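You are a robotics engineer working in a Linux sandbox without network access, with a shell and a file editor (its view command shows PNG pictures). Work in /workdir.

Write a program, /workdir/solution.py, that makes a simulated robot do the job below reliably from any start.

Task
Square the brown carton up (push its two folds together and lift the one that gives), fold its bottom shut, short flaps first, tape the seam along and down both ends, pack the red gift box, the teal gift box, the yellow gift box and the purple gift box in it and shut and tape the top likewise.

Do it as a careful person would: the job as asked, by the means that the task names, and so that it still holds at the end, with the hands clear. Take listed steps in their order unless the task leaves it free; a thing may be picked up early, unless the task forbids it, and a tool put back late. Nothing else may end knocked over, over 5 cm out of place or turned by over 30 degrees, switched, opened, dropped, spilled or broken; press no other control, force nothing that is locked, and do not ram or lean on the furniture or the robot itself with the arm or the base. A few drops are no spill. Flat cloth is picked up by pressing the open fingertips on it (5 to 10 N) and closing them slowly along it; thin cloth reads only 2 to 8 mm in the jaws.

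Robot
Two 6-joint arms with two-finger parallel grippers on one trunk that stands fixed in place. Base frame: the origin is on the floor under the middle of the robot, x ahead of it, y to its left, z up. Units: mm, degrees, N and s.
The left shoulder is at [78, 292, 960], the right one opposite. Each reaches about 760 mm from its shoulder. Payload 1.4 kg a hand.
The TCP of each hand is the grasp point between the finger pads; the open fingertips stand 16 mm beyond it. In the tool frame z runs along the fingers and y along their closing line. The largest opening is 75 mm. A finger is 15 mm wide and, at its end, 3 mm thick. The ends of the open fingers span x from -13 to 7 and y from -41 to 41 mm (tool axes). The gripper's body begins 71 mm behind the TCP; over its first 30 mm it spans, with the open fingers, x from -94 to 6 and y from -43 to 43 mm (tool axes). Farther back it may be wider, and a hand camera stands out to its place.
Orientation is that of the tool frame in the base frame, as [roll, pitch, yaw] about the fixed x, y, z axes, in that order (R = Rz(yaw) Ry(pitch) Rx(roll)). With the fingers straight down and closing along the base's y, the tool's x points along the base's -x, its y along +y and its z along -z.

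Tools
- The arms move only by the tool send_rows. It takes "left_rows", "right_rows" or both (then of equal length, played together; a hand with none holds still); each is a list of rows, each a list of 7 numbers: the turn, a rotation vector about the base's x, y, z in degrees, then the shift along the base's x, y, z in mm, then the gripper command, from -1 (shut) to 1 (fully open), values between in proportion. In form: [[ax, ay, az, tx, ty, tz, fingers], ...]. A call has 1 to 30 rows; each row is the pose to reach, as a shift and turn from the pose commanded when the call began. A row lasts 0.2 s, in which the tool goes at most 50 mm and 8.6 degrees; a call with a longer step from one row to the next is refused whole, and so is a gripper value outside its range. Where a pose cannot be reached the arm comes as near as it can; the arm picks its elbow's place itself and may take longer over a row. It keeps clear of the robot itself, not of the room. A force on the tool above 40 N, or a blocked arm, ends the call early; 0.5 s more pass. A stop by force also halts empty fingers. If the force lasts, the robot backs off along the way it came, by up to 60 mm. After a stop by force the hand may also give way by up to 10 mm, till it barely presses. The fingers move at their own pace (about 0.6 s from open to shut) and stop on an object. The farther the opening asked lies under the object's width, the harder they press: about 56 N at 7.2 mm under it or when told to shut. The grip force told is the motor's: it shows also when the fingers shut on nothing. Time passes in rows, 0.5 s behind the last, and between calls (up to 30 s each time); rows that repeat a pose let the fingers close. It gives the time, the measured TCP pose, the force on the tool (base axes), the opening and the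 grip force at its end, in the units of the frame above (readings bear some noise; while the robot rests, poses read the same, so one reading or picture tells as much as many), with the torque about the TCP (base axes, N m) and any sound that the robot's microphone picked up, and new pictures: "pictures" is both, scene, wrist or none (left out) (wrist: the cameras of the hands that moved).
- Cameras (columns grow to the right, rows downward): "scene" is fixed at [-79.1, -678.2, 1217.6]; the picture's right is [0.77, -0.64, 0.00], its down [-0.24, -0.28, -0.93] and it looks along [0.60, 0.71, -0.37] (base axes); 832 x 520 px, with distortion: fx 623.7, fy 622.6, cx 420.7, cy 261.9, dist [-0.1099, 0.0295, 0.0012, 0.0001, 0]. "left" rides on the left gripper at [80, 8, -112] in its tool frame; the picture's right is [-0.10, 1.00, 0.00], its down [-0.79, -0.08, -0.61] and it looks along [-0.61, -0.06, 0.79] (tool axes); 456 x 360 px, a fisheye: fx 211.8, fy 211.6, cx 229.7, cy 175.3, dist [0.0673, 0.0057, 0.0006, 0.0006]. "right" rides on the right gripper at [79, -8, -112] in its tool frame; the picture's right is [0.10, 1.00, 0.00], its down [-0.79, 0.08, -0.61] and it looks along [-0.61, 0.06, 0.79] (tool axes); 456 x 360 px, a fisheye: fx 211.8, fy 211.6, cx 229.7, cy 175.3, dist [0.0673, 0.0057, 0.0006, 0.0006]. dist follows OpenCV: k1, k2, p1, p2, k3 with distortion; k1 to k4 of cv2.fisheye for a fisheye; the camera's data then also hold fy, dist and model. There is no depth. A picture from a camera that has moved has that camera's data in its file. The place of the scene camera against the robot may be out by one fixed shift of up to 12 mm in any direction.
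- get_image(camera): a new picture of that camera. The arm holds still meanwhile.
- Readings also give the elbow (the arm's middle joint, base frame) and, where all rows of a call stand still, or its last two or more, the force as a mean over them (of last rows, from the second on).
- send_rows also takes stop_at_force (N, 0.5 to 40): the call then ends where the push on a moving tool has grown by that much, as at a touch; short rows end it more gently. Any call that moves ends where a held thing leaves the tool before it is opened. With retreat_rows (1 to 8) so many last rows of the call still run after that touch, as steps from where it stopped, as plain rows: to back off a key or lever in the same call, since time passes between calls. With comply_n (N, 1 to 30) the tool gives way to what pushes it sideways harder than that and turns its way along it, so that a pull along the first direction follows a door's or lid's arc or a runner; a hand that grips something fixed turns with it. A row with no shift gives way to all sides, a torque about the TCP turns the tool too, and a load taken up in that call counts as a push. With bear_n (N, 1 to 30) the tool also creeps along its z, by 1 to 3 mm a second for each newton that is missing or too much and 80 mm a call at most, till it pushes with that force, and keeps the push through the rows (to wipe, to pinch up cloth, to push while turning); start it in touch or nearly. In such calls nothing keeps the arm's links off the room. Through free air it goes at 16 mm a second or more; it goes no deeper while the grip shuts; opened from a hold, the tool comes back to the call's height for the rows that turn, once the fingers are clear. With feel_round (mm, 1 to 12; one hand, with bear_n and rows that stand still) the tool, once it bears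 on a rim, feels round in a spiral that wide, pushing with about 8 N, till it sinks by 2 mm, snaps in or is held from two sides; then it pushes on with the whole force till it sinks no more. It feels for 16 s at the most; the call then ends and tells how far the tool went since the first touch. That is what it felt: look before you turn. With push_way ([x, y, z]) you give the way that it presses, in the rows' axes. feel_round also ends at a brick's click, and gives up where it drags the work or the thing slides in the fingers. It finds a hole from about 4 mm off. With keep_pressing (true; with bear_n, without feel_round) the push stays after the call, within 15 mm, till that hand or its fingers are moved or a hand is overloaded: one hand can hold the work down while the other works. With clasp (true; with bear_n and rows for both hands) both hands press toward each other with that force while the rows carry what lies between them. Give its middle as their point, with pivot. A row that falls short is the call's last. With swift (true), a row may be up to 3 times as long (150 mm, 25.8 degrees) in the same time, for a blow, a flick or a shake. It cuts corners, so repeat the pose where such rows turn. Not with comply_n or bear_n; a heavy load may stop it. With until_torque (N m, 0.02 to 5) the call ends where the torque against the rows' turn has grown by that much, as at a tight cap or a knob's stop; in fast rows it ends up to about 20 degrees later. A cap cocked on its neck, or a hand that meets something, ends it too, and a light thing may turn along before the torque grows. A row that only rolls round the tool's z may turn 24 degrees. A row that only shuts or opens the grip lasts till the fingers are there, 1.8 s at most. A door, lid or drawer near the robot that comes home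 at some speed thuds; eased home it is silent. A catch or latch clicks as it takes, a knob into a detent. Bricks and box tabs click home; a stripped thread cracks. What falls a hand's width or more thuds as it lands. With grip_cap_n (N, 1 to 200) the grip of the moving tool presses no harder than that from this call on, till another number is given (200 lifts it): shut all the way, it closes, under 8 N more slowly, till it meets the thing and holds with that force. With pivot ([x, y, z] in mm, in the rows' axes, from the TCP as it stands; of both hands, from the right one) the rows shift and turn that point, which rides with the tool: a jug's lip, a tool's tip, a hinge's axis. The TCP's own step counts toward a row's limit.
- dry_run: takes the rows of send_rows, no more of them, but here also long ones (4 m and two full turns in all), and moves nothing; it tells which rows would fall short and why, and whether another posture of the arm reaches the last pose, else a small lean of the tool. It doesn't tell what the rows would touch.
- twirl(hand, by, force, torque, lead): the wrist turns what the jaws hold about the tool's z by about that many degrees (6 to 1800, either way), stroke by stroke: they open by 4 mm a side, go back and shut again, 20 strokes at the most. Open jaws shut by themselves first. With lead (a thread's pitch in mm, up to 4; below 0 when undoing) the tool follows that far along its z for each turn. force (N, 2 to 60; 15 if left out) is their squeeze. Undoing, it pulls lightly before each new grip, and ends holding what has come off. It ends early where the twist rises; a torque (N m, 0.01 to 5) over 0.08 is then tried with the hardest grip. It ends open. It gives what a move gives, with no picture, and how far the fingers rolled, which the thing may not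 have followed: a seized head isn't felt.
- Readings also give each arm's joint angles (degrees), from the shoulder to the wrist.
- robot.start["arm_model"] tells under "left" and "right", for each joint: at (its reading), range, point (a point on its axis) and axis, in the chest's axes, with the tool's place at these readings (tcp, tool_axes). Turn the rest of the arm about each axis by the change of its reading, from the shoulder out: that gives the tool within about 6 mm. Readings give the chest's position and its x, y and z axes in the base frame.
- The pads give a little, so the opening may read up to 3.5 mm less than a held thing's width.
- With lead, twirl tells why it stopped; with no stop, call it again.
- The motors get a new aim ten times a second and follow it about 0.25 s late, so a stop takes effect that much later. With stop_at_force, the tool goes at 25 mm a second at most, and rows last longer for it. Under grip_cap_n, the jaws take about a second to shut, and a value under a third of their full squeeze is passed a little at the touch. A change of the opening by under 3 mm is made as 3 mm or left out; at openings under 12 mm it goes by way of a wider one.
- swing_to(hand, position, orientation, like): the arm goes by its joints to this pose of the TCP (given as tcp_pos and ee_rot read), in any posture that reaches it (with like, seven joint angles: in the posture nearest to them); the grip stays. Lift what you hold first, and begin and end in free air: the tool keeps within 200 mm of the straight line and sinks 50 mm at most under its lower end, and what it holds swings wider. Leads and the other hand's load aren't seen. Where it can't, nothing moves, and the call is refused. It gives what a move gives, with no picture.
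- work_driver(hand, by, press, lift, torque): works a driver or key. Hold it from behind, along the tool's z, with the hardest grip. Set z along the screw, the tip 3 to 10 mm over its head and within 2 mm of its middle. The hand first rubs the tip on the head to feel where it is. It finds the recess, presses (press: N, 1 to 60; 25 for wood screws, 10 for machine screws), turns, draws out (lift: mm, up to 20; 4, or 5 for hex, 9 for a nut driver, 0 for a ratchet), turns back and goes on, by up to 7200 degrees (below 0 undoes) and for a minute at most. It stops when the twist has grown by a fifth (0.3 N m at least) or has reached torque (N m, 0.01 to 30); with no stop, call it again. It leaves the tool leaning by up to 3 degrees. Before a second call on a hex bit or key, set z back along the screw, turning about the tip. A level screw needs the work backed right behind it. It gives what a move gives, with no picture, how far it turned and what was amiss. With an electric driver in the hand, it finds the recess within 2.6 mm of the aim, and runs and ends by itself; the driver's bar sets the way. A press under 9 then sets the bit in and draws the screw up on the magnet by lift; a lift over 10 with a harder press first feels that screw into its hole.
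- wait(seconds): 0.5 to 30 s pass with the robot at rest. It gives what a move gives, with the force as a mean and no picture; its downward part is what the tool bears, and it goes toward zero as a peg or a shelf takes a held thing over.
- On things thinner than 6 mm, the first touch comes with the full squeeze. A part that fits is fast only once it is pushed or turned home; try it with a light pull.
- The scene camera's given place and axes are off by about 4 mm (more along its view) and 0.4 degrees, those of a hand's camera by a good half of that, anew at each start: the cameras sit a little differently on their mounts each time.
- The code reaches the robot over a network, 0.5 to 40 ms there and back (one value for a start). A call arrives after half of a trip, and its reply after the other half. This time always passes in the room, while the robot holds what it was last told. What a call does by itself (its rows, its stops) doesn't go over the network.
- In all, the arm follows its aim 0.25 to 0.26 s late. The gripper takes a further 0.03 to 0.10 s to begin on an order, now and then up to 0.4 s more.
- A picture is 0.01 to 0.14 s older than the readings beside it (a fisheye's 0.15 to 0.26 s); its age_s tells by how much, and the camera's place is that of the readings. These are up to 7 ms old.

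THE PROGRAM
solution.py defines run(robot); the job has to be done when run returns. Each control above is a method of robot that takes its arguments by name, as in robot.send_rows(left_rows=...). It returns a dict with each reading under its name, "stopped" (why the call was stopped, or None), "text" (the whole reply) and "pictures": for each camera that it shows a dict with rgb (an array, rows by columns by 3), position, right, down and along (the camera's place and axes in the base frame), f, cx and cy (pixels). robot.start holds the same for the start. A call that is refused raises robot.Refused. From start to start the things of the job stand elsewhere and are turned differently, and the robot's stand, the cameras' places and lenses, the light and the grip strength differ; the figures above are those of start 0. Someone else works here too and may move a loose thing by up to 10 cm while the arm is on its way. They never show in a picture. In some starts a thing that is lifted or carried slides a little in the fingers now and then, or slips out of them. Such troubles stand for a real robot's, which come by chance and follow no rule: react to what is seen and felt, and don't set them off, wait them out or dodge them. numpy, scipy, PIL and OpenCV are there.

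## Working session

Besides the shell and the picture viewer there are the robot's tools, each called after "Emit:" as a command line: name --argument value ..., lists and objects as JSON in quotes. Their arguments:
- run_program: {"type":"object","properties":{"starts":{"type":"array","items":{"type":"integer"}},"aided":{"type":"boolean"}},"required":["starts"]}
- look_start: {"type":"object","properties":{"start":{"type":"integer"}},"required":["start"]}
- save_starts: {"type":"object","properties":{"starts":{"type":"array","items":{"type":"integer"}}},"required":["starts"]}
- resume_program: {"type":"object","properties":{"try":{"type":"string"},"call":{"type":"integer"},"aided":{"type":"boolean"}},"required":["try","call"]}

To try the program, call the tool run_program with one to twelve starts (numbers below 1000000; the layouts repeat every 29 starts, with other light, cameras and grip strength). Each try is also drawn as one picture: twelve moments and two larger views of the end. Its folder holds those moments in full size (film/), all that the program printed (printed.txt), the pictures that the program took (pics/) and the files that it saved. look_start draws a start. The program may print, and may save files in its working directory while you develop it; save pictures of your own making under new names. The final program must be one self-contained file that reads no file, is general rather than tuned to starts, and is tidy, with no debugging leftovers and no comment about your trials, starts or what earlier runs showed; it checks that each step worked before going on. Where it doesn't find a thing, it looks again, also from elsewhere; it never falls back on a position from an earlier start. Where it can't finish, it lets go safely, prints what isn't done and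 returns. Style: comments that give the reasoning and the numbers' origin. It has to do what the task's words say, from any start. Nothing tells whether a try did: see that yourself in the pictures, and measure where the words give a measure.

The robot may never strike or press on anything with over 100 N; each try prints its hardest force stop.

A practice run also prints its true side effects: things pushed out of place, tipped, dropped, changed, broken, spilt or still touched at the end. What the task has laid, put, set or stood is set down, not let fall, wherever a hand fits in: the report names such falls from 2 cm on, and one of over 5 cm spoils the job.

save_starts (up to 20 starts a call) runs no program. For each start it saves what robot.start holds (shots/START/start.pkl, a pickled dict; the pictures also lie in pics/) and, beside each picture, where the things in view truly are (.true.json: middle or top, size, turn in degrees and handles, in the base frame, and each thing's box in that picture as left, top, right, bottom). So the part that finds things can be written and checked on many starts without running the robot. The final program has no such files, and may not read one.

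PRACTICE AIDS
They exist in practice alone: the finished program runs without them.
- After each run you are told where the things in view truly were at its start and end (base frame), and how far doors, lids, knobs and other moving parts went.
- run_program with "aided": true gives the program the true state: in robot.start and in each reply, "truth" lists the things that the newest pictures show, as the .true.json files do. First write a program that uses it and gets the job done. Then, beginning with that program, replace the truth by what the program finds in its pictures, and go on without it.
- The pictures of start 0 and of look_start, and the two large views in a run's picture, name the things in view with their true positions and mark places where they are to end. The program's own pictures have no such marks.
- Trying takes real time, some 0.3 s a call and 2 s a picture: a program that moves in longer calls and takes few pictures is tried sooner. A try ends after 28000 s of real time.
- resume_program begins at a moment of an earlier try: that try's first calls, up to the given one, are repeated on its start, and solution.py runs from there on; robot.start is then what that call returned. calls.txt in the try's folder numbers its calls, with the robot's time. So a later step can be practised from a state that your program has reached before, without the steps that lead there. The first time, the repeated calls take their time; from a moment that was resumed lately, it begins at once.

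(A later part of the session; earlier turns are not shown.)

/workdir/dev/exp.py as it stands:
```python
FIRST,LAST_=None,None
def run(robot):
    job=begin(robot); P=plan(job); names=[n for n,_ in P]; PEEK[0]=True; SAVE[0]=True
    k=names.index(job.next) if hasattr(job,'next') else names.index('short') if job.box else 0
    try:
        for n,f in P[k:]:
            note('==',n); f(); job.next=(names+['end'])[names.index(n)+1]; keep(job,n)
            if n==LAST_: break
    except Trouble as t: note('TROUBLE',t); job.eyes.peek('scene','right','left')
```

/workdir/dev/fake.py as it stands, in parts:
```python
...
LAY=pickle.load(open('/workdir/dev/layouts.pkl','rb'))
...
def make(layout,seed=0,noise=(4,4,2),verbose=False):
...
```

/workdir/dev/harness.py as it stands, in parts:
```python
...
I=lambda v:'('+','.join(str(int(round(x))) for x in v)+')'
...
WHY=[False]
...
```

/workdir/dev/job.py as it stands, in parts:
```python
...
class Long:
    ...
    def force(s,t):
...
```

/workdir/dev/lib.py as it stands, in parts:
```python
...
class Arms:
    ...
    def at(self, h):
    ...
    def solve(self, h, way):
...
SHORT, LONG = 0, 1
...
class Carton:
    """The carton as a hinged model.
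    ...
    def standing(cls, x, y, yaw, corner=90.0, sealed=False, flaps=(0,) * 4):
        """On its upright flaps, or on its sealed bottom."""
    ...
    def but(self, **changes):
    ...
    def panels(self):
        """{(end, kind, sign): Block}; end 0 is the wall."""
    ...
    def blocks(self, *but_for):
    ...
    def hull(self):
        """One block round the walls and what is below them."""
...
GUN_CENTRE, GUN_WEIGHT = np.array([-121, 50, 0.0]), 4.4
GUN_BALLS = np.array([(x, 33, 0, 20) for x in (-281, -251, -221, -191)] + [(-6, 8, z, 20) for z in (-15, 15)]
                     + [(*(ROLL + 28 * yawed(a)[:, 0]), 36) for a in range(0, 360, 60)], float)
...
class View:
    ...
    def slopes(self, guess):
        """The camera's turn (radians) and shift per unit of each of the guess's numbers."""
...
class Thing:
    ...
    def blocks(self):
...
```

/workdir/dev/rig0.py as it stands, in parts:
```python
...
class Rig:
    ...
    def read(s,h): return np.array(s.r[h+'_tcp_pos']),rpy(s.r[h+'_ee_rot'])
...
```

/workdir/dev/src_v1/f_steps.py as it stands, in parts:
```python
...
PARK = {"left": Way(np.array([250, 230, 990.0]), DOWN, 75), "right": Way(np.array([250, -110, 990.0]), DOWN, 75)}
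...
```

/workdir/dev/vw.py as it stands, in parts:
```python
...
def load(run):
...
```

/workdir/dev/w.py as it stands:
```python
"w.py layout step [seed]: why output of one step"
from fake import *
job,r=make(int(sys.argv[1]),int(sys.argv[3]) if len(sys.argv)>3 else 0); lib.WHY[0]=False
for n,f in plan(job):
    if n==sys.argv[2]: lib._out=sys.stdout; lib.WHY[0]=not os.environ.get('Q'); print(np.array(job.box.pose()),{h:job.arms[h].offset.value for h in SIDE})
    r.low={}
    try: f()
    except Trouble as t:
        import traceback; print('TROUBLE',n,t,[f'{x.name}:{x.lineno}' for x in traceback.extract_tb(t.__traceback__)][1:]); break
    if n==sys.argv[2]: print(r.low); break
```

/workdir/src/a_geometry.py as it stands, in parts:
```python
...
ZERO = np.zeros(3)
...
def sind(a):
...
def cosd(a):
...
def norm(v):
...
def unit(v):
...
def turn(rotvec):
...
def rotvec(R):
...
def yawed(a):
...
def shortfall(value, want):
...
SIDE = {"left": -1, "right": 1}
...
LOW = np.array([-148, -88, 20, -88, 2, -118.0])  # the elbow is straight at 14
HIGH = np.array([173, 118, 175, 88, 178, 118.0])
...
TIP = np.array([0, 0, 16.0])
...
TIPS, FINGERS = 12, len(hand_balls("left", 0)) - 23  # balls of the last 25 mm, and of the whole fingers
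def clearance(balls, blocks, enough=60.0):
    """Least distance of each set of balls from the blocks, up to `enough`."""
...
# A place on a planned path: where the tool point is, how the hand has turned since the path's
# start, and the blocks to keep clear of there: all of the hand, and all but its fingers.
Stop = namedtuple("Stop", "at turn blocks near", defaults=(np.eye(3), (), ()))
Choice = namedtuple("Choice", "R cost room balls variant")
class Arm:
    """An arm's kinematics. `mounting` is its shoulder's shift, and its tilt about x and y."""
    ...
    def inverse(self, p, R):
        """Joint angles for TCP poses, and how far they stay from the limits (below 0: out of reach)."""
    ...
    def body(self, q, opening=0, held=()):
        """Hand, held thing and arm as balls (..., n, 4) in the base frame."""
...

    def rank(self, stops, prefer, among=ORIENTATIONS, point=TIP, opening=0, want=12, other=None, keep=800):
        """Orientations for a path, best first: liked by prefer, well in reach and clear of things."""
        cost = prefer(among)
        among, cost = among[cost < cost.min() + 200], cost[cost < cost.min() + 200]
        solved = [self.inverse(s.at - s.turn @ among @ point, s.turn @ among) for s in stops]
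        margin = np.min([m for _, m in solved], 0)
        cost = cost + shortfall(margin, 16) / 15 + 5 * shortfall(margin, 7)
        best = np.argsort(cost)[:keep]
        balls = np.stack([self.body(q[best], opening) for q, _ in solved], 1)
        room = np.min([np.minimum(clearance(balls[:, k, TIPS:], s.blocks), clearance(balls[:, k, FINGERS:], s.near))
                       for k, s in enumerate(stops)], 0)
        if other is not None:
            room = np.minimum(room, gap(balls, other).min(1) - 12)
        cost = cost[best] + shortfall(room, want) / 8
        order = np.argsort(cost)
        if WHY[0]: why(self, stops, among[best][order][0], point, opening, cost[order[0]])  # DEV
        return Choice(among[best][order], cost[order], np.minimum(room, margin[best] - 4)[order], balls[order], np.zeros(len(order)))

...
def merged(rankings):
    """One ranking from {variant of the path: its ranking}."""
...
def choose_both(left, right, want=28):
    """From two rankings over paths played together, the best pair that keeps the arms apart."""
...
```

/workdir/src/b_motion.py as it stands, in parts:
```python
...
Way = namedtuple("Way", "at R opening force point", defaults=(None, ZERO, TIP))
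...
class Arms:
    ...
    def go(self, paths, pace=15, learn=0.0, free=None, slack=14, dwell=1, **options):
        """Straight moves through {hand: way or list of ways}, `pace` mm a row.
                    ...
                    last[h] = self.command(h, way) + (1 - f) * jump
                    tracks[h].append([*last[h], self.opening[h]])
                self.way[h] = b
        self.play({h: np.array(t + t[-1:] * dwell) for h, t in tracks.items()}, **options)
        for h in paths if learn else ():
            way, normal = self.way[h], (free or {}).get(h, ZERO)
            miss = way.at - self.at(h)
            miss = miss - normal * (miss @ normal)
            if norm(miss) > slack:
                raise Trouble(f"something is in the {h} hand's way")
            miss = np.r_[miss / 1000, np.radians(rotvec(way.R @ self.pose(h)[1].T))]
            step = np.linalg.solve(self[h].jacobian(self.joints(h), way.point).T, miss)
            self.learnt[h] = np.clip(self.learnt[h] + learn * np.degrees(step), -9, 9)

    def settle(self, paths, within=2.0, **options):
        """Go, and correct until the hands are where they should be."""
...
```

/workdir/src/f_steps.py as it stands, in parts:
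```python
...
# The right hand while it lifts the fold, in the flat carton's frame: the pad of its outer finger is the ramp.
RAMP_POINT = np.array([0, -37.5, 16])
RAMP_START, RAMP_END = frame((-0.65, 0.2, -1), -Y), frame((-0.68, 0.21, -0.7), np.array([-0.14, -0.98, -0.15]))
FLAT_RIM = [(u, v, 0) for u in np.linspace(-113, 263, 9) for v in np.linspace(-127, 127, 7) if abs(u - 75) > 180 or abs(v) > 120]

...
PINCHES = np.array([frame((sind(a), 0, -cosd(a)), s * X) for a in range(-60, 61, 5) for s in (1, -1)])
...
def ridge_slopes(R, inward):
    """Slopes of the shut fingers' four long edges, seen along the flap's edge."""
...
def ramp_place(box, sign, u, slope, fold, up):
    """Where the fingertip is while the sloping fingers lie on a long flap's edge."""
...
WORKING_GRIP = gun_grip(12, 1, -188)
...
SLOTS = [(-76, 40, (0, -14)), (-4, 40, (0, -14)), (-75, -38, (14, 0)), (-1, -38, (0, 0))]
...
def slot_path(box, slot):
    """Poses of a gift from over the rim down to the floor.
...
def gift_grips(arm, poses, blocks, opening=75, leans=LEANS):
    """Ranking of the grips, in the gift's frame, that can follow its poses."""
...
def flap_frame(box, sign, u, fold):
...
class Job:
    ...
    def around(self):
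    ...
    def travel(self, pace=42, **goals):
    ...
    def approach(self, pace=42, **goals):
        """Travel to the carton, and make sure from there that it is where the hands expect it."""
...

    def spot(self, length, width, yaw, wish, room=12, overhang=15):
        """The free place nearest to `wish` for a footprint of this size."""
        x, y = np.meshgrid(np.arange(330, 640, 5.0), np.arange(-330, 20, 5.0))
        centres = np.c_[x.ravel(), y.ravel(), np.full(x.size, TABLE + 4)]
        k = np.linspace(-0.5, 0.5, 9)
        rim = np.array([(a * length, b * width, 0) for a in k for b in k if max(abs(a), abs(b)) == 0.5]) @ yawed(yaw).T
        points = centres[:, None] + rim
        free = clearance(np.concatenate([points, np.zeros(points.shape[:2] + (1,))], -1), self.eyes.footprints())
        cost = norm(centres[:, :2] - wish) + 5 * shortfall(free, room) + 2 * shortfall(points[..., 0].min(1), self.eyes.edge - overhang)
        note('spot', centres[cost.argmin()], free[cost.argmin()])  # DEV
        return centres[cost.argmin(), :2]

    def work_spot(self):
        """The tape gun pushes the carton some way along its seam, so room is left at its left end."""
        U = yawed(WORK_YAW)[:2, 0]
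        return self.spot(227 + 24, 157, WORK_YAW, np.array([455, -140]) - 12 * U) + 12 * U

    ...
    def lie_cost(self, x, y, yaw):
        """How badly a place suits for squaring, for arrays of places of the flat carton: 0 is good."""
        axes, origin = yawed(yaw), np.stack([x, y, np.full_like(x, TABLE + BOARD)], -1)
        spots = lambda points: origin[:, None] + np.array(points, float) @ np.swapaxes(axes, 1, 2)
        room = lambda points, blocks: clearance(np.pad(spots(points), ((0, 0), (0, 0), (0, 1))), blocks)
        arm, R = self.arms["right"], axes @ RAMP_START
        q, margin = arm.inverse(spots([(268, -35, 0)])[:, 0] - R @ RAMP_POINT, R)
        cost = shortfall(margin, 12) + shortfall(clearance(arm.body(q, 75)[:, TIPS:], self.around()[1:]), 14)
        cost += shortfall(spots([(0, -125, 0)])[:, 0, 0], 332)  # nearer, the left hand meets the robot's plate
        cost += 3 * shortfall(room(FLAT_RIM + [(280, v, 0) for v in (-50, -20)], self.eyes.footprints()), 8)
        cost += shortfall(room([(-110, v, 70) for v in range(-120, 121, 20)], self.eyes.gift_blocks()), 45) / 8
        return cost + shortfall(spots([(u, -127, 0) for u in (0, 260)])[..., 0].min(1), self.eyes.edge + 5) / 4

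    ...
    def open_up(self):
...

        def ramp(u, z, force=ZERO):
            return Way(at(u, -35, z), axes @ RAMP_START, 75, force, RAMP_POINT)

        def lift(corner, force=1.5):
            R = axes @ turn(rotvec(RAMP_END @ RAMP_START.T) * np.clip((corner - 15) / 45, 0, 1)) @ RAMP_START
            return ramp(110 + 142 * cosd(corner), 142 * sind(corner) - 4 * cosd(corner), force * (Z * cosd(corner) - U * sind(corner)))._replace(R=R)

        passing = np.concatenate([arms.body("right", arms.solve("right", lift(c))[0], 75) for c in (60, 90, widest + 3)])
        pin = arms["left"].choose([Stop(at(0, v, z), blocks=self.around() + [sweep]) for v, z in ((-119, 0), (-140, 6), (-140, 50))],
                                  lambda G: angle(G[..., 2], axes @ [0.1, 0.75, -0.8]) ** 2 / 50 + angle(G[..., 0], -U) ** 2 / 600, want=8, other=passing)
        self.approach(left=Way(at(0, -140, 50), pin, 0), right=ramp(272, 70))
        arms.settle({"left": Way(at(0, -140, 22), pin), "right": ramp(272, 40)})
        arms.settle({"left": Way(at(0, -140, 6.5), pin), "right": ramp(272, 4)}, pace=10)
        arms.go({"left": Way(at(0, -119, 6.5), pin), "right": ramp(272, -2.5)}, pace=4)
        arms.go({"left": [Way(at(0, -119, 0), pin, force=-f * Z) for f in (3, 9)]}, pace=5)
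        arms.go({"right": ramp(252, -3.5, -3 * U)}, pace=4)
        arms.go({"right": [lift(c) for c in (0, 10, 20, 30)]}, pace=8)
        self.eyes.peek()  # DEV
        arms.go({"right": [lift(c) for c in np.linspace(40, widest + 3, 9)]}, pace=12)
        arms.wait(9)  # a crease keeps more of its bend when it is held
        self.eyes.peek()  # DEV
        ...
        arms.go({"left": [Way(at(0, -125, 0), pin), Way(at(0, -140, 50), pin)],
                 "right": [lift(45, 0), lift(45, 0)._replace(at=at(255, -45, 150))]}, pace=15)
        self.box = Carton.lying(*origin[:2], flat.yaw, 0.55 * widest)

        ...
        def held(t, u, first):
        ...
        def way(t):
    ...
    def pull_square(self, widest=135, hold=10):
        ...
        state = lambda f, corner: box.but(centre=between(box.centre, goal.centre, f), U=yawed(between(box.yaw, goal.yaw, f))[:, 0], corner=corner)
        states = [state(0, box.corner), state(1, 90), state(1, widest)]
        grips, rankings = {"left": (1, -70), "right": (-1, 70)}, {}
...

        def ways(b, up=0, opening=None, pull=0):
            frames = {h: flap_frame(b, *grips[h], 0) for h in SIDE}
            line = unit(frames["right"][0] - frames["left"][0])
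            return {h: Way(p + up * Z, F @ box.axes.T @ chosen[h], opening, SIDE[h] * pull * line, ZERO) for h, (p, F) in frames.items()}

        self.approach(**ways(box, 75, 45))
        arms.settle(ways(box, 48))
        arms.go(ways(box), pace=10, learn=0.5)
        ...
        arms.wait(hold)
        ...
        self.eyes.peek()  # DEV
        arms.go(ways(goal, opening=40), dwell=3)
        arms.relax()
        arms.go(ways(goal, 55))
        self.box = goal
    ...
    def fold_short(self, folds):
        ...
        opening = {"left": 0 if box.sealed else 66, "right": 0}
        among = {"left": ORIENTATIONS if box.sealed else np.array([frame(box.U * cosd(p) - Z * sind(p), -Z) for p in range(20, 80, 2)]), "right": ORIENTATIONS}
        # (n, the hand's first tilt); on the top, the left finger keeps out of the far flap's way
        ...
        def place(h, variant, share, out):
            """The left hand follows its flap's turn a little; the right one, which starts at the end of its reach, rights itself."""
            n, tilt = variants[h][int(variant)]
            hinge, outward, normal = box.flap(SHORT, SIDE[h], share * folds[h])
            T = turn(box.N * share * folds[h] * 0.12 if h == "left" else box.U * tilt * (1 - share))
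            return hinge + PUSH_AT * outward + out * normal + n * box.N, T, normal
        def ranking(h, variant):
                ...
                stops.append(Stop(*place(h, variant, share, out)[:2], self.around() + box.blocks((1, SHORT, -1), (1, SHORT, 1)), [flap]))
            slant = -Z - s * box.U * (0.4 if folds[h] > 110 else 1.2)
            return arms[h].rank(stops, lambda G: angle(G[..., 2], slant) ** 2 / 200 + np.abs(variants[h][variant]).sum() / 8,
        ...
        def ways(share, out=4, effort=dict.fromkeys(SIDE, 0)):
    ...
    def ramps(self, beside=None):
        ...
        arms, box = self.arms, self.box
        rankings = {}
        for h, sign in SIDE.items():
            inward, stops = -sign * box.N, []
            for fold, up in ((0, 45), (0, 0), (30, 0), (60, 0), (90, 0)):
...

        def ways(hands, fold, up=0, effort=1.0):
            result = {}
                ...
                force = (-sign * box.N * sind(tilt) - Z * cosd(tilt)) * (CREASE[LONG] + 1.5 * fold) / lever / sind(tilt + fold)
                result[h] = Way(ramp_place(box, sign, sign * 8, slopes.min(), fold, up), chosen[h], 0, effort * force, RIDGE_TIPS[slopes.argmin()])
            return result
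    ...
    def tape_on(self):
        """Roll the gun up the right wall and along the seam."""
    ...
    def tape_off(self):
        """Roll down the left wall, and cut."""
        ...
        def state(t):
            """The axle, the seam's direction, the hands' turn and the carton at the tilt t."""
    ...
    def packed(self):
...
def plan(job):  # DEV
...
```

```bash
cd /workdir
python3 - <<'E'
p='src/b_motion.py'; s=open(p).read()
s=s.replace('''            if norm(miss) > slack:
''','''            ahead = unit(way.force + 1e-9) * min(0, miss @ unit(way.force + 1e-9)) * way.force.any()  # what is pushed gave way early
            if norm(miss - ahead) > slack:
''')
open(p,'w').write(s)
p='src/a_geometry.py'; s=open(p).read()
s=s.replace('''Stop = namedtuple("Stop", "at turn blocks near", defaults=(np.eye(3), (), ()))''','''Stop = namedtuple("Stop", "at turn blocks near opening", defaults=(np.eye(3), (), (), 0))''')
s=s.replace("point=TIP, opening=0, want=12, other=None","point=TIP, opening=0, want=12, other=None")
s=s.replace("balls = np.stack([self.body(q[best], opening) for q, _ in solved], 1)","balls = np.stack([self.body(q[best], s.opening or opening) for s, (q, _) in zip(stops, solved)], 1)")
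s=s.replace("all of the hand, and all but its fingers.","all of the hand, and all but its fingers.")
open(p,'w').write(s)
p='src/f_steps.py'; s=open(p).read()
old=s[s.index("        states = [state(0, box.corner), state(1, 90), state(1, widest)]"):s.index("        def ways(b, up=0, opening=None, pull=0):")]
new='''
        def ranking(h, u):
            sign, stops = -SIDE[h], []
            for b, up, opening in ((box, 0, 36), (box, 48, 36), (state(1, widest), 0, 4), (goal, 0, 30), (goal, 45, 30)):
                p, F = flap_frame(b, sign, u, 0)
                stops.append(Stop(p + up * Z, b.axes @ box.axes.T, self.around() + b.blocks((1, LONG, sign)), [b.panels()[1, LONG, sign]], opening))
            return arms[h].rank(stops, lambda G: (G[..., 2] @ box.U) ** 2 * 4 + (70 - abs(u)) / 15, flap_frame(box, sign, u, 0)[1] @ PINCHES, ZERO, want=10)

        chosen, along = choose_both(**{h: merged({s * u: ranking(h, s * u) for u in (40, 55, 70)}) for h, s in SIDE.items()})

'''
s=s.replace(old,new)
s=s.replace("frames = {h: flap_frame(b, *grips[h], 0) for h in SIDE}","frames = {h: flap_frame(b, -SIDE[h], along[h], 0) for h in SIDE}")
s=s.replace("return {h: Way(p + up * Z, F @ box.axes.T @ chosen[h], opening, SIDE[h] * pull * line, ZERO) for h, (p, F) in frames.items()}","return {h: Way(p + up * Z, b.axes @ box.axes.T @ chosen[h], opening, SIDE[h] * pull * line, ZERO) for h, (p, _) in frames.items()}")
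s=s.replace('''        self.approach(**ways(box, 75, 45))
        arms.settle(ways(box, 48))''','''        self.approach(**ways(box, 48, 40))
        arms.settle(ways(box, 44))''')
s=s.replace("arms.go(ways(goal, opening=40), dwell=3)","arms.go(ways(goal, opening=30), dwell=3)").replace("arms.go(ways(goal, 55))","arms.go(ways(goal, 48))")
open(p,'w').write(s)
E
cat > dev/map.py <<'E'
"feasibility of the standing steps by work spot"
import sys; sys.path.insert(0,'/workdir/dev')
from fake import *
def one(a):
    x,y,yaw,steps=a
    job,r=make(20,1,noise=(0,0,0)); P=dict(plan(job)); P['survey'](); lib.WORK_YAW=yaw
    for h in SIDE: job.arms[h].offset.value[:]=0
    e=job.eyes; e.gifts={}; e.boards={}; e.card=[]; e.edge=200
    job.work_spot=lambda *a:np.array([x,y]); out=[]; N=[]
    lib.note=lambda *a:N.append(a)
    S=lambda **k:Carton.standing(x,y,yaw,**k)
    def tape():
        p,R=WORKING_GRIP; a=job.arms; a.held['right']=(np.c_[(GUN_BALLS[:,:3]-p)@R,GUN_BALLS[:,3]],); a.load['right']=((GUN_CENTRE-p)@R,GUN_WEIGHT); e.gun=None
        job.tape_on(); job.tape_off()
    def slots():
        for s in SLOTS:
            c=gift_grips(job.arms['right'],slot_path(job.box,s),job.around()+job.box.blocks()+job.packed(),66); N.append(('choose','r',c.cost[0],c.room[0])); job.filled.append(s)
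    T={'sq':(S(corner=62),job.pull_square),'sh':(S(),job.fold_bottom_short),'lo':(S(flaps=(90,90,0,0)),job.fold_bottom_long),'tp':(S(flaps=(90,90,50,50)),tape),
       'pk':(S(sealed=True),slots),'top':(S(sealed=True),job.fold_top),'tp2':(S(sealed=True,flaps=(90,90,50,50)),tape)}
    for n in steps.split(','):
        job.box,f=T[n]; N.clear(); r.low={}; job.arms.held['right']=(); job.arms.load['right']=(ZERO,0.)
        try:
            job.arms.travel(PARK,[]); r.low={}; f()
        except Trouble as t: out.append(f'{n}:XX{str(t)[:9]}'); continue
        room=[min(k[2],k[3],k[1][3]-12) if k[0]=='both' else k[3] if k[0]=='choose' else k[2] for k in N if k[0] in('both','choose','press')]
        o=min(v for k,v in r.low.items() if k[0]=='o') if r.low else 99
        out.append(f"{n}:{min(room):.0f}"+(f"/m{min(r.low.get('ml',99),r.low.get('mr',99))}" if min(r.low.get('ml',99),r.low.get('mr',99))<4 else '')+(f'/o{o}' if o<3 else '')+(f"/g{r.low['gap']}" if r.low.get('gap',99)<10 else ''))
    return f'{x} {y} {yaw}: '+' '.join(f'{o:11}' for o in out)
if __name__=='__main__':
    from multiprocessing import Pool
    with Pool(2) as p:
        for s in p.imap(one,[(x,y,w,sys.argv[4]) for w in eval(sys.argv[3]) for x in eval(sys.argv[1]) for y in eval(sys.argv[2])]): print(s,flush=True)
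E
python3 dev/build.py; cd dev; time python3 map.py "430,460,490,520" "-70,-140,-210" "-52," sq,sh,lo,tp,pk,top,tp2
```

```text
430 -70 -52: sq:XXthe two h sh:4        lo:9        tp:9/g2     pk:6        top:14      tp2:17/o-7/g-18
430 -140 -52: sq:7        sh:6        lo:14       tp:16       pk:6        top:12      tp2:22/o-7/g7
430 -210 -52: sq:8        sh:2        lo:14       tp:11       pk:6        top:11      tp2:12/o-7 
460 -70 -52: sq:XXthe two h sh:4        lo:1        tp:5        pk:6        top:14      tp2:16/g-3 
460 -140 -52: sq:8        sh:6        lo:10       tp:13       pk:6        top:9       tp2:18     
460 -210 -52: sq:7        sh:0        lo:10/g8    tp:11       pk:6        top:12      tp2:16     
490 -70 -52: sq:XXthe two h sh:1        lo:XXthe two h tp:2/g5     pk:6        top:9       tp2:18     
490 -140 -52: sq:7        sh:4        lo:XXno free w tp:15       pk:6        top:10      tp2:13     
490 -210 -52: sq:1        sh:XXthe two h lo:10       tp:11       pk:6        top:12      tp2:12     
520 -70 -52: sq:XXthe two h sh:-0       lo:XXthe two h tp:-4/g-5   pk:-11      top:7       tp2:13     
520 -140 -52: sq:4        sh:0        lo:XXno free w tp:7/g8     pk:6        top:10      tp2:11     
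520 -210 -52: sq:-3       sh:XXthe two h lo:0        tp:14       pk:0        top:8       tp2:12     
real	1m37.036s
user	2m37.443s
sys	0m28.867s
```

```bash
cd /workdir/dev && cat > t4.py <<'E'
from fake import *
for i in range(29):
    job,r=make(i); P=dict(plan(job)); P['survey'](); e=job.eyes
    o=[]
    for oh,room in((15,12),(45,12),(45,6)):
        U=yawed(-52)[:2,0]; o.append(I(job.spot(251,157,-52,np.array([450,-140])-12*U,room,oh)+12*U))
    print(i,'edge',int(e.edge),*o,'gb',I(LAY[i]['gb']),'tb',I(LAY[i]['tb']),'card',I(LAY[i]['card']),'flat',I(LAY[i]['flat']))
E
python3 t4.py
```

```text
0 edge 298 (452,-139) (452,-139) (452,-139) gb (463,244,100) tb (526,-444,-1) card (719,-187,2) flat (457,-33,-75)
1 edge 298 (452,-139) (452,-139) (452,-139) gb (441,140,91) tb (546,-510,2) card (786,-219,1) flat (516,-142,-78)
2 edge 302 (452,-144) (452,-144) (452,-139) gb (479,135,98) tb (510,-529,-16) card (749,-129,-16) flat (497,-145,-74)
3 edge 302 (452,-139) (452,-139) (452,-139) gb (535,134,-2) tb (500,-507,8) card (730,-130,-12) flat (474,-136,-106)
4 edge 398 (532,-164) (497,-154) (502,-149) gb (570,115,99) tb (636,-535,-4) card (837,-190,-3) flat (533,-133,-92)
5 edge 302 (452,-139) (452,-139) (452,-139) gb (444,154,-159) tb (551,-483,-12) card (723,-82,-8) flat (467,-108,-94)
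6 edge 298 (452,-139) (452,-139) (452,-139) gb (466,196,160) tb (524,-506,15) card (782,-192,-2) flat (490,-93,-101)
7 edge 250 (452,-154) (452,-154) (452,-149) gb (484,120,-85) tb (500,-564,-8) card (668,-145,-4) flat (430,-137,-68)
8 edge 298 (452,-139) (452,-139) (452,-139) gb (521,140,12) tb (523,-507,-7) card (780,-199,-13) flat (483,-124,-108)
9 edge 350 (482,-139) (452,-139) (452,-139) gb (490,176,165) tb (560,-566,-6) card (830,-191,2) flat (505,-203,-90)
10 edge 350 (482,-149) (452,-149) (452,-144) gb (520,120,-90) tb (555,-536,0) card (814,-229,0) flat (501,-110,-85)
11 edge 350 (482,-169) (452,-144) (452,-139) gb (537,110,7) tb (603,-574,9) card (783,-173,-9) flat (530,-138,-100)
12 edge 250 (452,-219) (452,-219) (452,-214) gb (430,52,0) tb (497,-538,9) card (721,-291,-8) flat (403,-191,-79)
13 edge 350 (482,-189) (452,-169) (452,-164) gb (521,99,105) tb (556,-532,0) card (814,-227,0) flat (520,-165,-90)
14 edge 302 (452,-139) (452,-139) (452,-139) gb (539,137,-88) tb (544,-579,1) card (719,-183,3) flat (514,-168,-94)
15 edge 350 (482,-194) (452,-194) (452,-189) gb (527,75,-90) tb (544,-561,6) card (825,-219,4) flat (494,-191,-90)
16 edge 302 (452,-139) (452,-139) (452,-139) gb (503,158,-4) tb (536,-480,0) card (751,-106,9) flat (436,-84,-77)
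17 edge 302 (452,-174) (422,-149) (427,-144) gb (518,91,-4) tb (507,-528,0) card (761,-220,-1) flat (497,-141,-91)
18 edge 398 (532,-139) (502,-139) (502,-139) gb (594,189,-103) tb (633,-440,12) card (868,-76,-2) flat (512,-90,-84)
19 edge 250 (452,-139) (452,-139) (452,-139) gb (489,195,102) tb (499,-449,13) card (720,-72,-7) flat (444,-88,-79)
20 edge 250 (447,-144) (447,-144) (452,-139) gb (439,123,86) tb (460,-534,-11) card (700,-166,15) flat (403,-152,-84)
21 edge 302 (452,-139) (452,-139) (452,-139) gb (463,163,70) tb (515,-515,-12) card (782,-172,-4) flat (460,-104,-11)
22 edge 302 (452,-139) (452,-139) (452,-139) gb (482,161,162) tb (526,-499,-15) card (758,-168,7) flat (509,-125,-106)
23 edge 298 (452,-164) (452,-164) (452,-159) gb (448,104,172) tb (549,-535,5) card (790,-158,14) flat (481,-175,-78)
24 edge 250 (427,-174) (427,-174) (427,-169) gb (489,92,16) tb (472,-560,6) card (683,-138,-8) flat (464,-165,-86)
25 edge 350 (482,-139) (452,-139) (452,-139) gb (505,180,-4) tb (576,-541,8) card (817,-162,-9) flat (556,-129,-114)
26 edge 302 (452,-139) (452,-139) (452,-139) gb (475,200,9) tb (540,-525,1) card (752,-125,-18) flat (471,-68,-69)
27 edge 298 (452,-139) (452,-139) (452,-139) gb (509,129,169) tb (493,-533,-2) card (782,-126,-14) flat (456,-163,-61)
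28 edge 250 (452,-139) (452,-139) (452,-139) gb (407,151,175) tb (480,-530,-14) card (731,-227,14) flat (463,-124,-90)
```

```bash
cd /workdir/dev && time python3 map.py "452," "-215,-180" "-58,-62" sq,sh,lo,tp,pk,top,tp2;  python3 map.py "500," "-145,-175" "-48,-56" sq,sh,lo,tp,pk,top,tp2; python3 w.py 20 short | cut -c1-160 | head -52
```

```text
452 -215 -58: sq:4        sh:0        lo:7        tp:15       pk:6        top:9       tp2:12     
452 -180 -58: sq:8        sh:4        lo:14       tp:11       pk:6        top:11      tp2:11     
452 -215 -62: sq:1        sh:-1       lo:9        tp:0/g5     pk:6        top:10      tp2:13     
452 -180 -62: sq:4        sh:4        lo:11       tp:-5/g-3   pk:6        top:12      tp2:11     
500 -145 -48: sq:8        sh:3        lo:XXthe two h tp:10       pk:6        top:9       tp2:13     
500 -175 -48: sq:7        sh:0        lo:XXthe two h tp:13       pk:3        top:9       tp2:11     
500 -145 -56: sq:3        sh:2        lo:-2       tp:-2/g0    pk:6        top:9       tp2:11     
500 -175 -56: sq:1        sh:-1       lo:4        tp:3/g4     pk:6        top:11      tp2:11     
[ 457.3 -149.3  -51.9   90.     0.     0.     0.     0. ] {'left': array([-0.2,  0.6,  0.7,  1. ,  0.5, -1.6]), 'right': array([-0.5, -0.5, -0.5,  3.1, -0.1,  0
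why left 7.1 [[-0.49 0.62 -0.62] [0.38 -0.48 -0.79]]
   0 (366,-33,971) (47,13,96,34,86,-4) m55 c52@24 n60
   1 (411,-90,958) (48,35,65,48,87,-3) m26 c24@24 n60
   2 (420,-101,953) (48,46,47,60,87,-3) m11 c22@24 n60
   3 (423,-106,906) (48,50,50,55,88,-3) m13 c17@21 n60
   4 (409,-88,868) (48,50,57,54,88,-3) m18 c8@16 n32
why right 6.3 [[0.11 -0.99 0.01] [0.17 0.01 -0.99]]
   0 (539,-273,971) (9,37,57,78,91,-88) m13 c52@21 n57
   1 (494,-216,958) (18,28,73,70,92,-79) m21 c41@21 n60
   2 (485,-205,953) (20,27,76,69,92,-77) m22 c39@21 n60
   3 (482,-200,906) (21,27,86,58,92,-76) m33 c12@21 n60
   4 (496,-218,868) (18,31,90,51,92,-79) m39 c12@21 n47
why right 6.8 [[0.34 -0.94 -0.03] [0.01 0.03 -1]]
   0 (539,-273,971) (5,30,68,71,80,-104) m13 c46@21 n54
   1 (494,-216,958) (15,25,78,68,84,-95) m23 c36@21 n60
   2 (485,-205,953) (17,27,75,72,86,-93) m19 c38@21 n60
   3 (482,-200,906) (18,29,83,64,87,-92) m26 c11@21 n60
   4 (496,-218,868) (16,37,80,64,88,-94) m24 c18@21 n42
why right 10.9 [[0.19 -0.98 -0.09] [-0.05 0.08 -1]]
   0 (539,-273,971) (0,23,80,58,68,-99) m19 c39@21 n46
   1 (494,-216,958) (11,20,85,61,76,-89) m28 c28@21 n56
   2 (485,-205,953) (14,25,77,69,79,-87) m22 c34@21 n60
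   3 (482,-200,906) (16,29,82,64,81,-85) m27 c9@21 n60
   4 (496,-218,868) (15,42,71,71,85,-87) m20 c8@24 n36
why right 3.9 [[0.18 -0.98 -0.05] [0.21 0.09 -0.97]]
   0 (548,-266,971) (8,36,59,74,86,-92) m17 c56@24 n55
   1 (504,-209,958) (17,27,76,66,88,-83) m25 c44@21 n60
   2 (495,-197,953) (19,25,78,64,88,-81) m27 c40@21 n60
   3 (491,-193,906) (20,26,89,54,89,-80) m37 c16@21 n60
   4 (505,-211,868) (17,30,92,47,88,-83) m34 c15@21 n47
why right 4.7 [[0.25 -0.96 -0.13] [0.11 0.16 -0.98]]
   0 (548,-266,971) (3,27,74,62,73,-99) m19 c47@21 n48
   1 (504,-209,958) (13,21,84,59,78,-90) m28 c34@21 n55
   2 (495,-197,953) (15,23,81,62,80,-88) m29 c35@21 n60
   3 (491,-193,906) (16,25,89,55,81,-87) m31 c11@21 n60
   4 (505,-211,868) (14,33,85,55,82,-89) m28 c17@24 n42
why right 7.4 [[0.18 -0.94 -0.28] [-0.03 0.28 -0.96]]
   0 (548,-266,971) (-4,26,79,58,55,-102) m15 c42@21 n43
   1 (504,-209,958) (6,21,86,57,63,-93) m25 c24@21 n50
   2 (495,-197,953) (10,25,79,65,67,-90) m26 c30@21 n60
   3 (491,-193,906) (11,28,84,60,70,-89) m29 c9@21 n60
   4 (505,-211,868) (11,41,72,68,74,-90) m24 c9@18 n34
both [22.62 1 77 27.4] 6.4 5.9 0.0 1.0 [[-0.47 0.6 -0.64] [0.4 -0.51 -0.77]] [[-0.84 -0.51 -0.18] [0.11 0.16 -0.98]]
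travel {'right': (473, 20), 'left': (317, 23)}
short 0.2 [26.09 25.11] [4.56 4.66]
short 0.4 [51.18 50.34] [4.57 4.75]
short 0.5 [76.43 75.78] [4.57 4.81]
short 0.7 [102 101.14] [4.55 4.89]
short 0.9 [127.29 126.21] [4.55 4.99]
short 1 [145.06 143.93] [4.54 5.1]
travel {'left': (504, 22), 'right': (478, 42)}
real	0m39.559s
user	1m3.450s
sys	0m12.079s
```

```bash
cd /workdir && python3 - <<'E'
p='src/f_steps.py'; s=open(p).read()
s=s.replace('''T = turn(box.N * share * folds[h] * 0.12 if h == "left" else box.U * tilt * (1 - share))''','''T = turn(box.N * max(share * folds[h] - 100, 0) / 2 if h == "left" else box.U * tilt * (1 - share))''')
s=s.replace('''The left hand follows its flap's turn a little;''','''The left hand steepens as its flap dips;''')
s=s.replace('''slant = -Z - s * box.U * (0.4 if folds[h] > 110 else 1.2)''','''slant = -Z - s * box.U * (1.1 if h == "left" else 0.3)''')
s=s.replace("for p in range(20, 80, 2)])","for p in range(36, 70, 2)])")
s=s.replace("room=12, overhang=15):","room=12, overhang=15):").replace("np.array([455, -140]) - 12 * U) + 12 * U","np.array([450, -145]) - 12 * U, overhang=55) + 12 * U")
open(p,'w').write(s)
p='dev/map.py'; s=open(p).read()
s=s.replace("lib.note=lambda *a:N.append(a)","lib.note=lambda *a:(N.append(a),os.environ.get('V') and print(*map(lib._f,a))); lib.WHY[0]=bool(os.environ.get('V'))")
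open(p,'w').write(s)
E
python3 dev/build.py; cd dev; python3 map.py "450,490" "-145,-215" "-52," sh,lo,top; V=1 python3 map.py "490," "-145," "-52," lo | cut -c1-170
```

```text
450 -145 -52: sh:7        lo:9        top:11     
450 -215 -52: sh:3        lo:10       top:12     
490 -145 -52: sh:5        lo:1        top:10     
490 -215 -52: sh:-1       lo:10       top:12     
490 -145 -52: lo:1       
travel {'left': (88, 54), 'right': (87, 54)}
why left 0.0 [[-0.44 0.31 -0.84] [0.33 -0.82 -0.48]]
   0 (397,-207,1023) (51,33,72,15,74,10) m33 c60@0 n43
   1 (409,-198,978) (49,34,81,6,73,9) m43 c60@0 n21
   2 (439,-174,969) (45,35,81,6,69,6) m43 c60@0 n22
   3 (460,-159,946) (42,37,82,2,67,5) m45 c60@0 n19
   4 (466,-154,920) (41,39,85,-2,66,4) m48 c60@0 n28
why right 0.8 [[0.64 -0.74 -0.22] [0.34 0.53 -0.78]]
   0 (583,-83,1023) (19,38,52,59,67,-101) m15 c60@0 n60
   1 (571,-92,978) (19,32,72,45,67,-101) m17 c60@0 n57
   2 (541,-116,969) (17,23,86,40,66,-103) m15 c60@0 n30
   3 (520,-131,946) (16,19,98,34,65,-104) m14 c60@0 n45
   4 (514,-136,920) (15,19,104,28,65,-104) m14 c60@0 n43
both [31.46 12 23 13.25] 13.7 7.4 0.0 0.0 [[-0.82 -0.56 -0.12] [0.49 -0.57 -0.67]] [[-0.15 -0.62 -0.77] [0.35 0.7 -0.63]]
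travel {'right': (507, 29), 'left': (544, 7)}
```

```bash
cd /workdir && python3 - <<'E'
p='src/f_steps.py'; s=open(p).read()
old=s[s.index("        rankings = {}\n        for h, sign in SIDE.items():\n            inward"):s.index("        def ways(hands, fold, up=0, effort=1.0):")]
new='''
        def ranking(h, u):
            sign, stops = SIDE[h], []
            for fold, up in ((0, 45), (0, 0), (30, 0), (60, 0), (90, 0)):
                panels = box.but(flaps=(90, 90, fold, fold)).panels()
                stops.append(Stop(ramp_place(box, sign, u, 42, fold, up), np.eye(3), self.around(), [panels[1, LONG, -1], panels[1, LONG, 1], box.hull()]))
            return arms[h].rank(stops, lambda G: (ridge_slopes(G, -sign * box.N).min(-1) - 42) ** 2 / 20 + 30 * shortfall(-sign * G[..., 2] @ box.U, 0.3) + abs(u) / 5
                                + 30 * shortfall(sign * G[..., 0] @ box.U, 0.1), want=16, other=beside if h == "right" else None)

        chosen, along = choose_both(**{h: merged({s * u: ranking(h, s * u) for u in (10, 26)}) for h, s in SIDE.items()})

'''
s=s.replace(old,new).replace("ramp_place(box, sign, sign * 8, slopes.min(), fold, up)","ramp_place(box, sign, along[h], slopes.min(), fold, up)")
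open(p,'w').write(s)
E
python3 dev/build.py; cd dev; python3 map.py "450,490" "-145,-215" "-52," lo,top; for i in 2 7; do python3 w.py $i open | cut -c1-200; done
```

```text
450 -145 -52: lo:8        top:11     
450 -215 -52: lo:11       top:12     
490 -145 -52: lo:4        top:9      
490 -215 -52: lo:8        top:11     
[ 488.7 -123.2  -79.1    2.1    0.     0.     0.     0. ] {'left': array([ 0.1, -0.3, -0.2, -4.9,  1.8,  3.8]), 'right': array([-0.2,  0.4,  0.1, -1.8,  1.2, -1. ])}
why left 4.7 [[-0.1 0.99 -0.05] [0.75 0.04 -0.66]]
   0 (372,-146,744) (68,76,49,36,134,-23) m12 c3@16 n60
   1 (351,-150,750) (70,75,50,38,135,-20) m13 c7@1 n60
   2 (351,-150,794) (70,70,50,43,135,-20) m13 c14@1 n60
why left 3.5 [[-0.11 0.99 -0.11] [0.77 0.02 -0.64]]
   0 (372,-146,744) (68,73,55,30,135,-22) m17 c4@16 n60
   1 (351,-150,750) (70,72,56,32,136,-19) m17 c4@1 n60
   2 (351,-150,794) (70,67,56,37,136,-19) m17 c11@1 n60
choose left 3.5 3.6 [[-0.11 0.99 -0.11] [0.77 0.02 -0.64]]
travel {'right': (559, 49), 'left': (726, 5)}
TROUBLE open a place is out of the right hand's reach ['<lambda>:1941', 'open_up:1421', 'go:448', '<genexpr>:448', 'command:394']
[ 460.4 -143.7  -80.1    2.1    0.     0.     0.     0. ] {'left': array([ 0. ,  0.1, -0.1, -2.9, -0.5, -3.3]), 'right': array([ 0. ,  0.7, -0.2, -2. ,  0.6,  1.2])}
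why left 11.0 [[-0.02 0.99 -0.12] [0.64 -0.08 -0.77]]
   0 (343,-164,744) (70,69,58,33,124,-22) m19 c-1@16 n60
   1 (323,-168,750) (72,68,59,35,124,-20) m19 c2@1 n60
   2 (323,-168,794) (72,63,57,40,124,-20) m18 c13@1 n60
why left 8.7 [[-0.1 0.98 -0.17] [0.66 -0.06 -0.75]]
   0 (343,-164,744) (70,70,56,34,126,-17) m17 c0@16 n60
   1 (323,-168,750) (72,69,56,36,126,-14) m18 c1@1 n60
   2 (323,-168,794) (72,65,55,42,126,-14) m17 c11@1 n60
choose left 8.7 0.1 [[-0.1 0.98 -0.17] [0.66 -0.06 -0.75]]
travel {'right': (552, 54), 'left': (712, 5)}
TROUBLE open a place is out of the right hand's reach ['<lambda>:1941', 'open_up:1421', 'go:448', '<genexpr>:448', 'command:394']
```

```bash
cd /workdir && python3 - <<'E'
p='src/f_steps.py'; s=open(p).read()
s=s.replace('''FLAT_RIM = [''','''

def lifting(corner):
    """The ramp's place under the right wall, and the hand's orientation."""
    R = turn(rotvec(RAMP_END @ RAMP_START.T) * np.clip((corner - 15) / 45, 0, 1)) @ RAMP_START
    return np.array([110 + 142 * cosd(corner), -35, 142 * sind(corner) - 4 * cosd(corner)]), R


FLAT_RIM = [''',1)
old=s[s.index("        def lift(corner, force=1.5):"):s.index("        passing = np.concatenate([arms.body(\"right\", arms.solve(\"right\", lift(c))")]
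s=s.replace(old,'''        def lift(corner, force=1.5):
            p, R = lifting(corner)
            return Way(at(*p), axes @ R, 75, force * (Z * cosd(corner) - U * sind(corner)), RAMP_POINT)

''')
open(p,'w').write(s)
E
python3 dev/build.py; cd dev; cat > t5.py <<'E'
from fake import *
arm=Arm('right',-1.2)
for yaw in (-76,-84,-92,-100,-108):
  for x,y in ((450,-140),(490,-140),(530,-140),(490,-80),(490,-200)):
    o=[]
    for p,R in [(np.array([272,-35,70]),RAMP_START),(np.array([268,-35,0]),RAMP_START)]+[lifting(c) for c in (30,45,60,75,90,105,123)]+[(np.array([255,-45,150]),lifting(45)[1])]:
        R=yawed(yaw)@R; q,m=arm.inverse(np.array([x,y,743.5])+yawed(yaw)@p-R@RAMP_POINT,R); k=np.argmin(np.minimum(q-LOW,HIGH-q)); o.append(f'{m:3.0f}:{k+1}')
    print(yaw,x,y,*o)
E
python3 t5.py
```

```text
-76 450 -140   6:4  18:4  12:4   9:4   9:4  13:4  20:4  28:4  39:4 -14:4
-76 490 -140 -11:4  -0:3   0:4  -2:4  -0:4   6:4  14:4  22:4  33:4 -22:4
-76 530 -140 -23:4 -18:3 -14:4 -13:4 -13:4 -12:4   2:4  14:4  24:4 -29:4
-76 490 -80   5:4  11:4  14:4  12:4  13:4  17:4  24:4  32:4  42:4 -18:4
-76 490 -200 -19:4 -13:3 -14:4 -18:4 -21:4  -9:4   2:4  12:4  24:4 -26:4
-84 450 -140  20:4  32:4  26:4  22:4  22:4  26:4  32:4  40:4  44:5   4:4
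-84 490 -140  14:4  24:4  20:4  17:4  18:4  22:4  28:4  36:4  44:5  -3:4
-84 530 -140  -6:4   6:4   8:4   8:4  10:4  15:4  22:4  30:4  39:4 -17:4
-84 490 -80  24:4  36:4  30:4  28:4  29:4  33:4  38:4  45:4  47:5  10:4
-84 490 -200  -3:4   8:4   7:4   4:4   4:4  10:4  17:4  25:4  36:4 -23:4
-92 450 -140  32:4  44:4  37:4  34:4  34:4  38:4  44:4  45:5  47:5  16:4
-92 490 -140  28:4  40:4  34:4  31:4  32:4  36:4  41:4  45:5  47:5  14:4
-92 530 -140  22:4  31:4  29:4  27:4  28:4  32:4  37:4  43:4  47:5   9:4
-92 490 -80  37:4  50:4  44:4  42:4  43:4  45:5  46:5  48:5  50:5  25:4
-92 490 -200  17:4  29:4  23:4  20:4  20:4  24:4  30:4  37:4  44:5   1:4
-100 450 -140  41:4  54:5  47:4  45:4  43:5  44:5  46:5  48:5  51:5  26:4
-100 490 -140  40:4  53:4  46:4  44:4  44:5  45:5  46:5  48:5  51:5  26:4
-100 530 -140  37:4  49:4  43:4  41:4  43:4  45:5  46:5  48:5  50:5  24:4
-100 490 -80  49:4  55:5  52:5  48:5  46:5  47:5  50:5  52:5  55:5  37:4
-100 490 -200  30:4  42:4  35:4  33:4  33:4  37:4  42:4  45:5  47:5  15:4
-108 450 -140  50:4  48:3  49:3  48:5  45:5  47:5  49:3  49:3  49:3  34:4
-108 490 -140  50:4  55:5  51:5  48:5  45:5  47:5  50:5  52:5  56:5  36:4
-108 530 -140  48:4  55:5  52:5  49:5  46:5  48:5  50:5  52:5  55:5  37:4
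-108 490 -80  53:3  49:3  50:3  51:3  49:5  52:5  55:5  58:5  61:3  47:4
-108 490 -200  40:4  54:4  46:4  44:4  44:5  45:5  46:5  48:5  51:5  26:4
```

```bash
cd /workdir && python3 - <<'E'
p='src/f_steps.py'; s=open(p).read()
old=s[s.index('''        arm, R = self.arms["right"], axes @ RAMP_START'''):s.index("        cost += shortfall(spots([(0, -125, 0)])")]
s=s.replace(old,'''        arm = self.arms["right"]
        reach = lambda p, R: arm.inverse(spots([p])[:, 0] - axes @ R @ RAMP_POINT, axes @ R)
        cost = shortfall(reach(*lifting(50))[1], 14) + shortfall(reach(RAMP_CLEAR, RAMP_START)[1], 6)
        cost += shortfall(clearance(arm.body(reach((268, -35, 0), RAMP_START)[0], 75)[:, TIPS:], self.around()[1:]), 14)
''')
s=s.replace("RAMP_POINT = np.array([0, -37.5, 16])","RAMP_POINT, RAMP_CLEAR = np.array([0, -37.5, 16]), (250, -45, 145)")
s=s.replace("lift(45, 0)._replace(at=at(255, -45, 150))]","ramp(0, 0)._replace(at=at(*RAMP_CLEAR))]").replace("right=ramp(272, 70))","right=ramp(272, 60))")
open(p,'w').write(s)
E
python3 dev/build.py; (N=1 nohup python3 dev/all.py all > dev/all.txt 2>&1 &)
```

```text
(no output)
```

Emit:
resume_program --try "069_start34" --call 147 --aided true

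```text
start 34: the program ran to its end; ended at 374 s after 60 calls; force stops 0; side effects: carton back bottom is still touched; carton front bottom is still touched; tape gun is still touched; picture: runs/070_start34/film.png
truly, at the start (base frame, mm): red gift box middle [473.0, 218.0, 786.0], turned -156.0 degrees; brown carton inside top [422.0, -105.0, 818.0], turned -94.0 degrees; teal gift box middle [380.0, 183.0, 786.0], turned -163.0 degrees; yellow gift box middle [509.0, 125.0, 786.0], turned -161.0 degrees; purple gift box middle [415.0, 89.0, 786.0], turned -154.0 degrees; brown carton left bottom flap middle [384.0, -67.0, 748.0], turned to 0.0 degrees (shut 90.0, open 0.0); brown carton front bottom flap middle [378.0, -101.0, 742.0], turned to 0.0 degrees (shut 90.0, open 0.0); gift board middle [444.0, 154.0, 744.0], turned -159.0 degrees; brown carton left wall middle [469.0, -73.0, 748.0], turned to 2.0 degrees (shut 90.0, open 0.0); brown carton back bottom flap middle [367.0, -251.0, 751.0], turned to 0.0 degrees (shut 90.0, open 0.0); brown carton right bottom flap middle [369.0, -286.0, 744.0], turned to -0.0 degrees (shut 90.0, open 0.0); brown carton back wall middle [456.0, -257.0, 751.0], turned to 178.0 degrees (shut 90.0, open 0.0); brown carton left top flap middle [554.0, -79.0, 748.0], turned to 0.0 degrees (shut 90.0, open 0.0); brown carton right wall middle [453.0, -293.0, 744.0], turned to 2.0 degrees (shut 90.0, open 0.0); brown carton front top flap middle [555.0, -114.0, 742.0], turned to 0.0 degrees (shut 90.0, open 0.0); brown carton back top flap middle [544.0, -264.0, 751.0], turned to 0.0 degrees (shut 90.0, open 0.0)
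truly, at the end (base frame, mm): brown carton middle [401.0, -188.0, 866.0], turned -52.0 degrees; red gift box middle [473.0, 218.0, 786.0], turned -156.0 degrees; brown carton inside top [462.0, -141.0, 911.0], turned -52.0 degrees; teal gift box middle [380.0, 183.0, 786.0], turned -163.0 degrees; yellow gift box middle [509.0, 125.0, 786.0], turned -161.0 degrees; purple gift box middle [415.0, 89.0, 786.0], turned -154.0 degrees; brown carton left bottom flap middle [416.0, -82.0, 909.0], turned to 95.7 degrees (shut 90.0, open 0.0); red tape gun middle [549.0, -251.0, 1060.0], turned 128.0 degrees; brown carton back bottom flap middle [491.0, -115.0, 917.0], turned to 90.3 degrees (shut 90.0, open 0.0); brown carton front bottom flap middle [431.0, -165.0, 917.0], turned to 90.3 degrees (shut 90.0, open 0.0); brown carton left wall middle [393.0, -52.0, 866.0], turned to 90.9 degrees (shut 90.0, open 0.0); brown carton back wall middle [521.0, -92.0, 866.0], turned to 89.1 degrees (shut 90.0, open 0.0); brown carton right bottom flap middle [506.0, -199.0, 913.0], turned to 90.2 degrees (shut 90.0, open 0.0); brown carton left top flap middle [393.0, -52.0, 781.0], turned to 0.0 degrees (shut 90.0, open 0.0); brown carton back top flap middle [520.0, -93.0, 778.0], turned to 1.7 degrees (shut 90.0, open 0.0); brown carton front top flap middle [402.0, -188.0, 778.0], turned to 0.9 degrees (shut 90.0, open 0.0)
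truly, parts that move: brown carton left bottom flap turns from 90 (shut) to 0 (open) degrees: 0 at the start, -0.2 to 158.1 on the way, 95.7 at the end; brown carton front bottom flap turns from 90 (shut) to 0 (open) degrees: 0 at the start, 0 to 90.6 on the way, 90.3 at the end; brown carton left wall turns from 90 (shut) to 0 (open) degrees: 2 at the start, 2 to 91 on the way, 90.9 at the end; brown carton back bottom flap turns from 90 (shut) to 0 (open) degrees: 0 at the start, -0.5 to 90.6 on the way, 90.3 at the end; brown carton right bottom flap turns from 90 (shut) to 0 (open) degrees: -0 at the start, -1.2 to 144.7 on the way, 90.2 at the end; brown carton back wall turns from 90 (shut) to 0 (open) degrees: 178 at the start, 89 to 178 on the way, 89.1 at the end; brown carton left top flap turns from 90 (shut) to 0 (open) degrees: 0 at the start, 0 to 0 on the way, 0 at the end; brown carton right wall turns from 90 (shut) to 0 (open) degrees: 2 at the start, 2 to 91 on the way, 91 at the end
```

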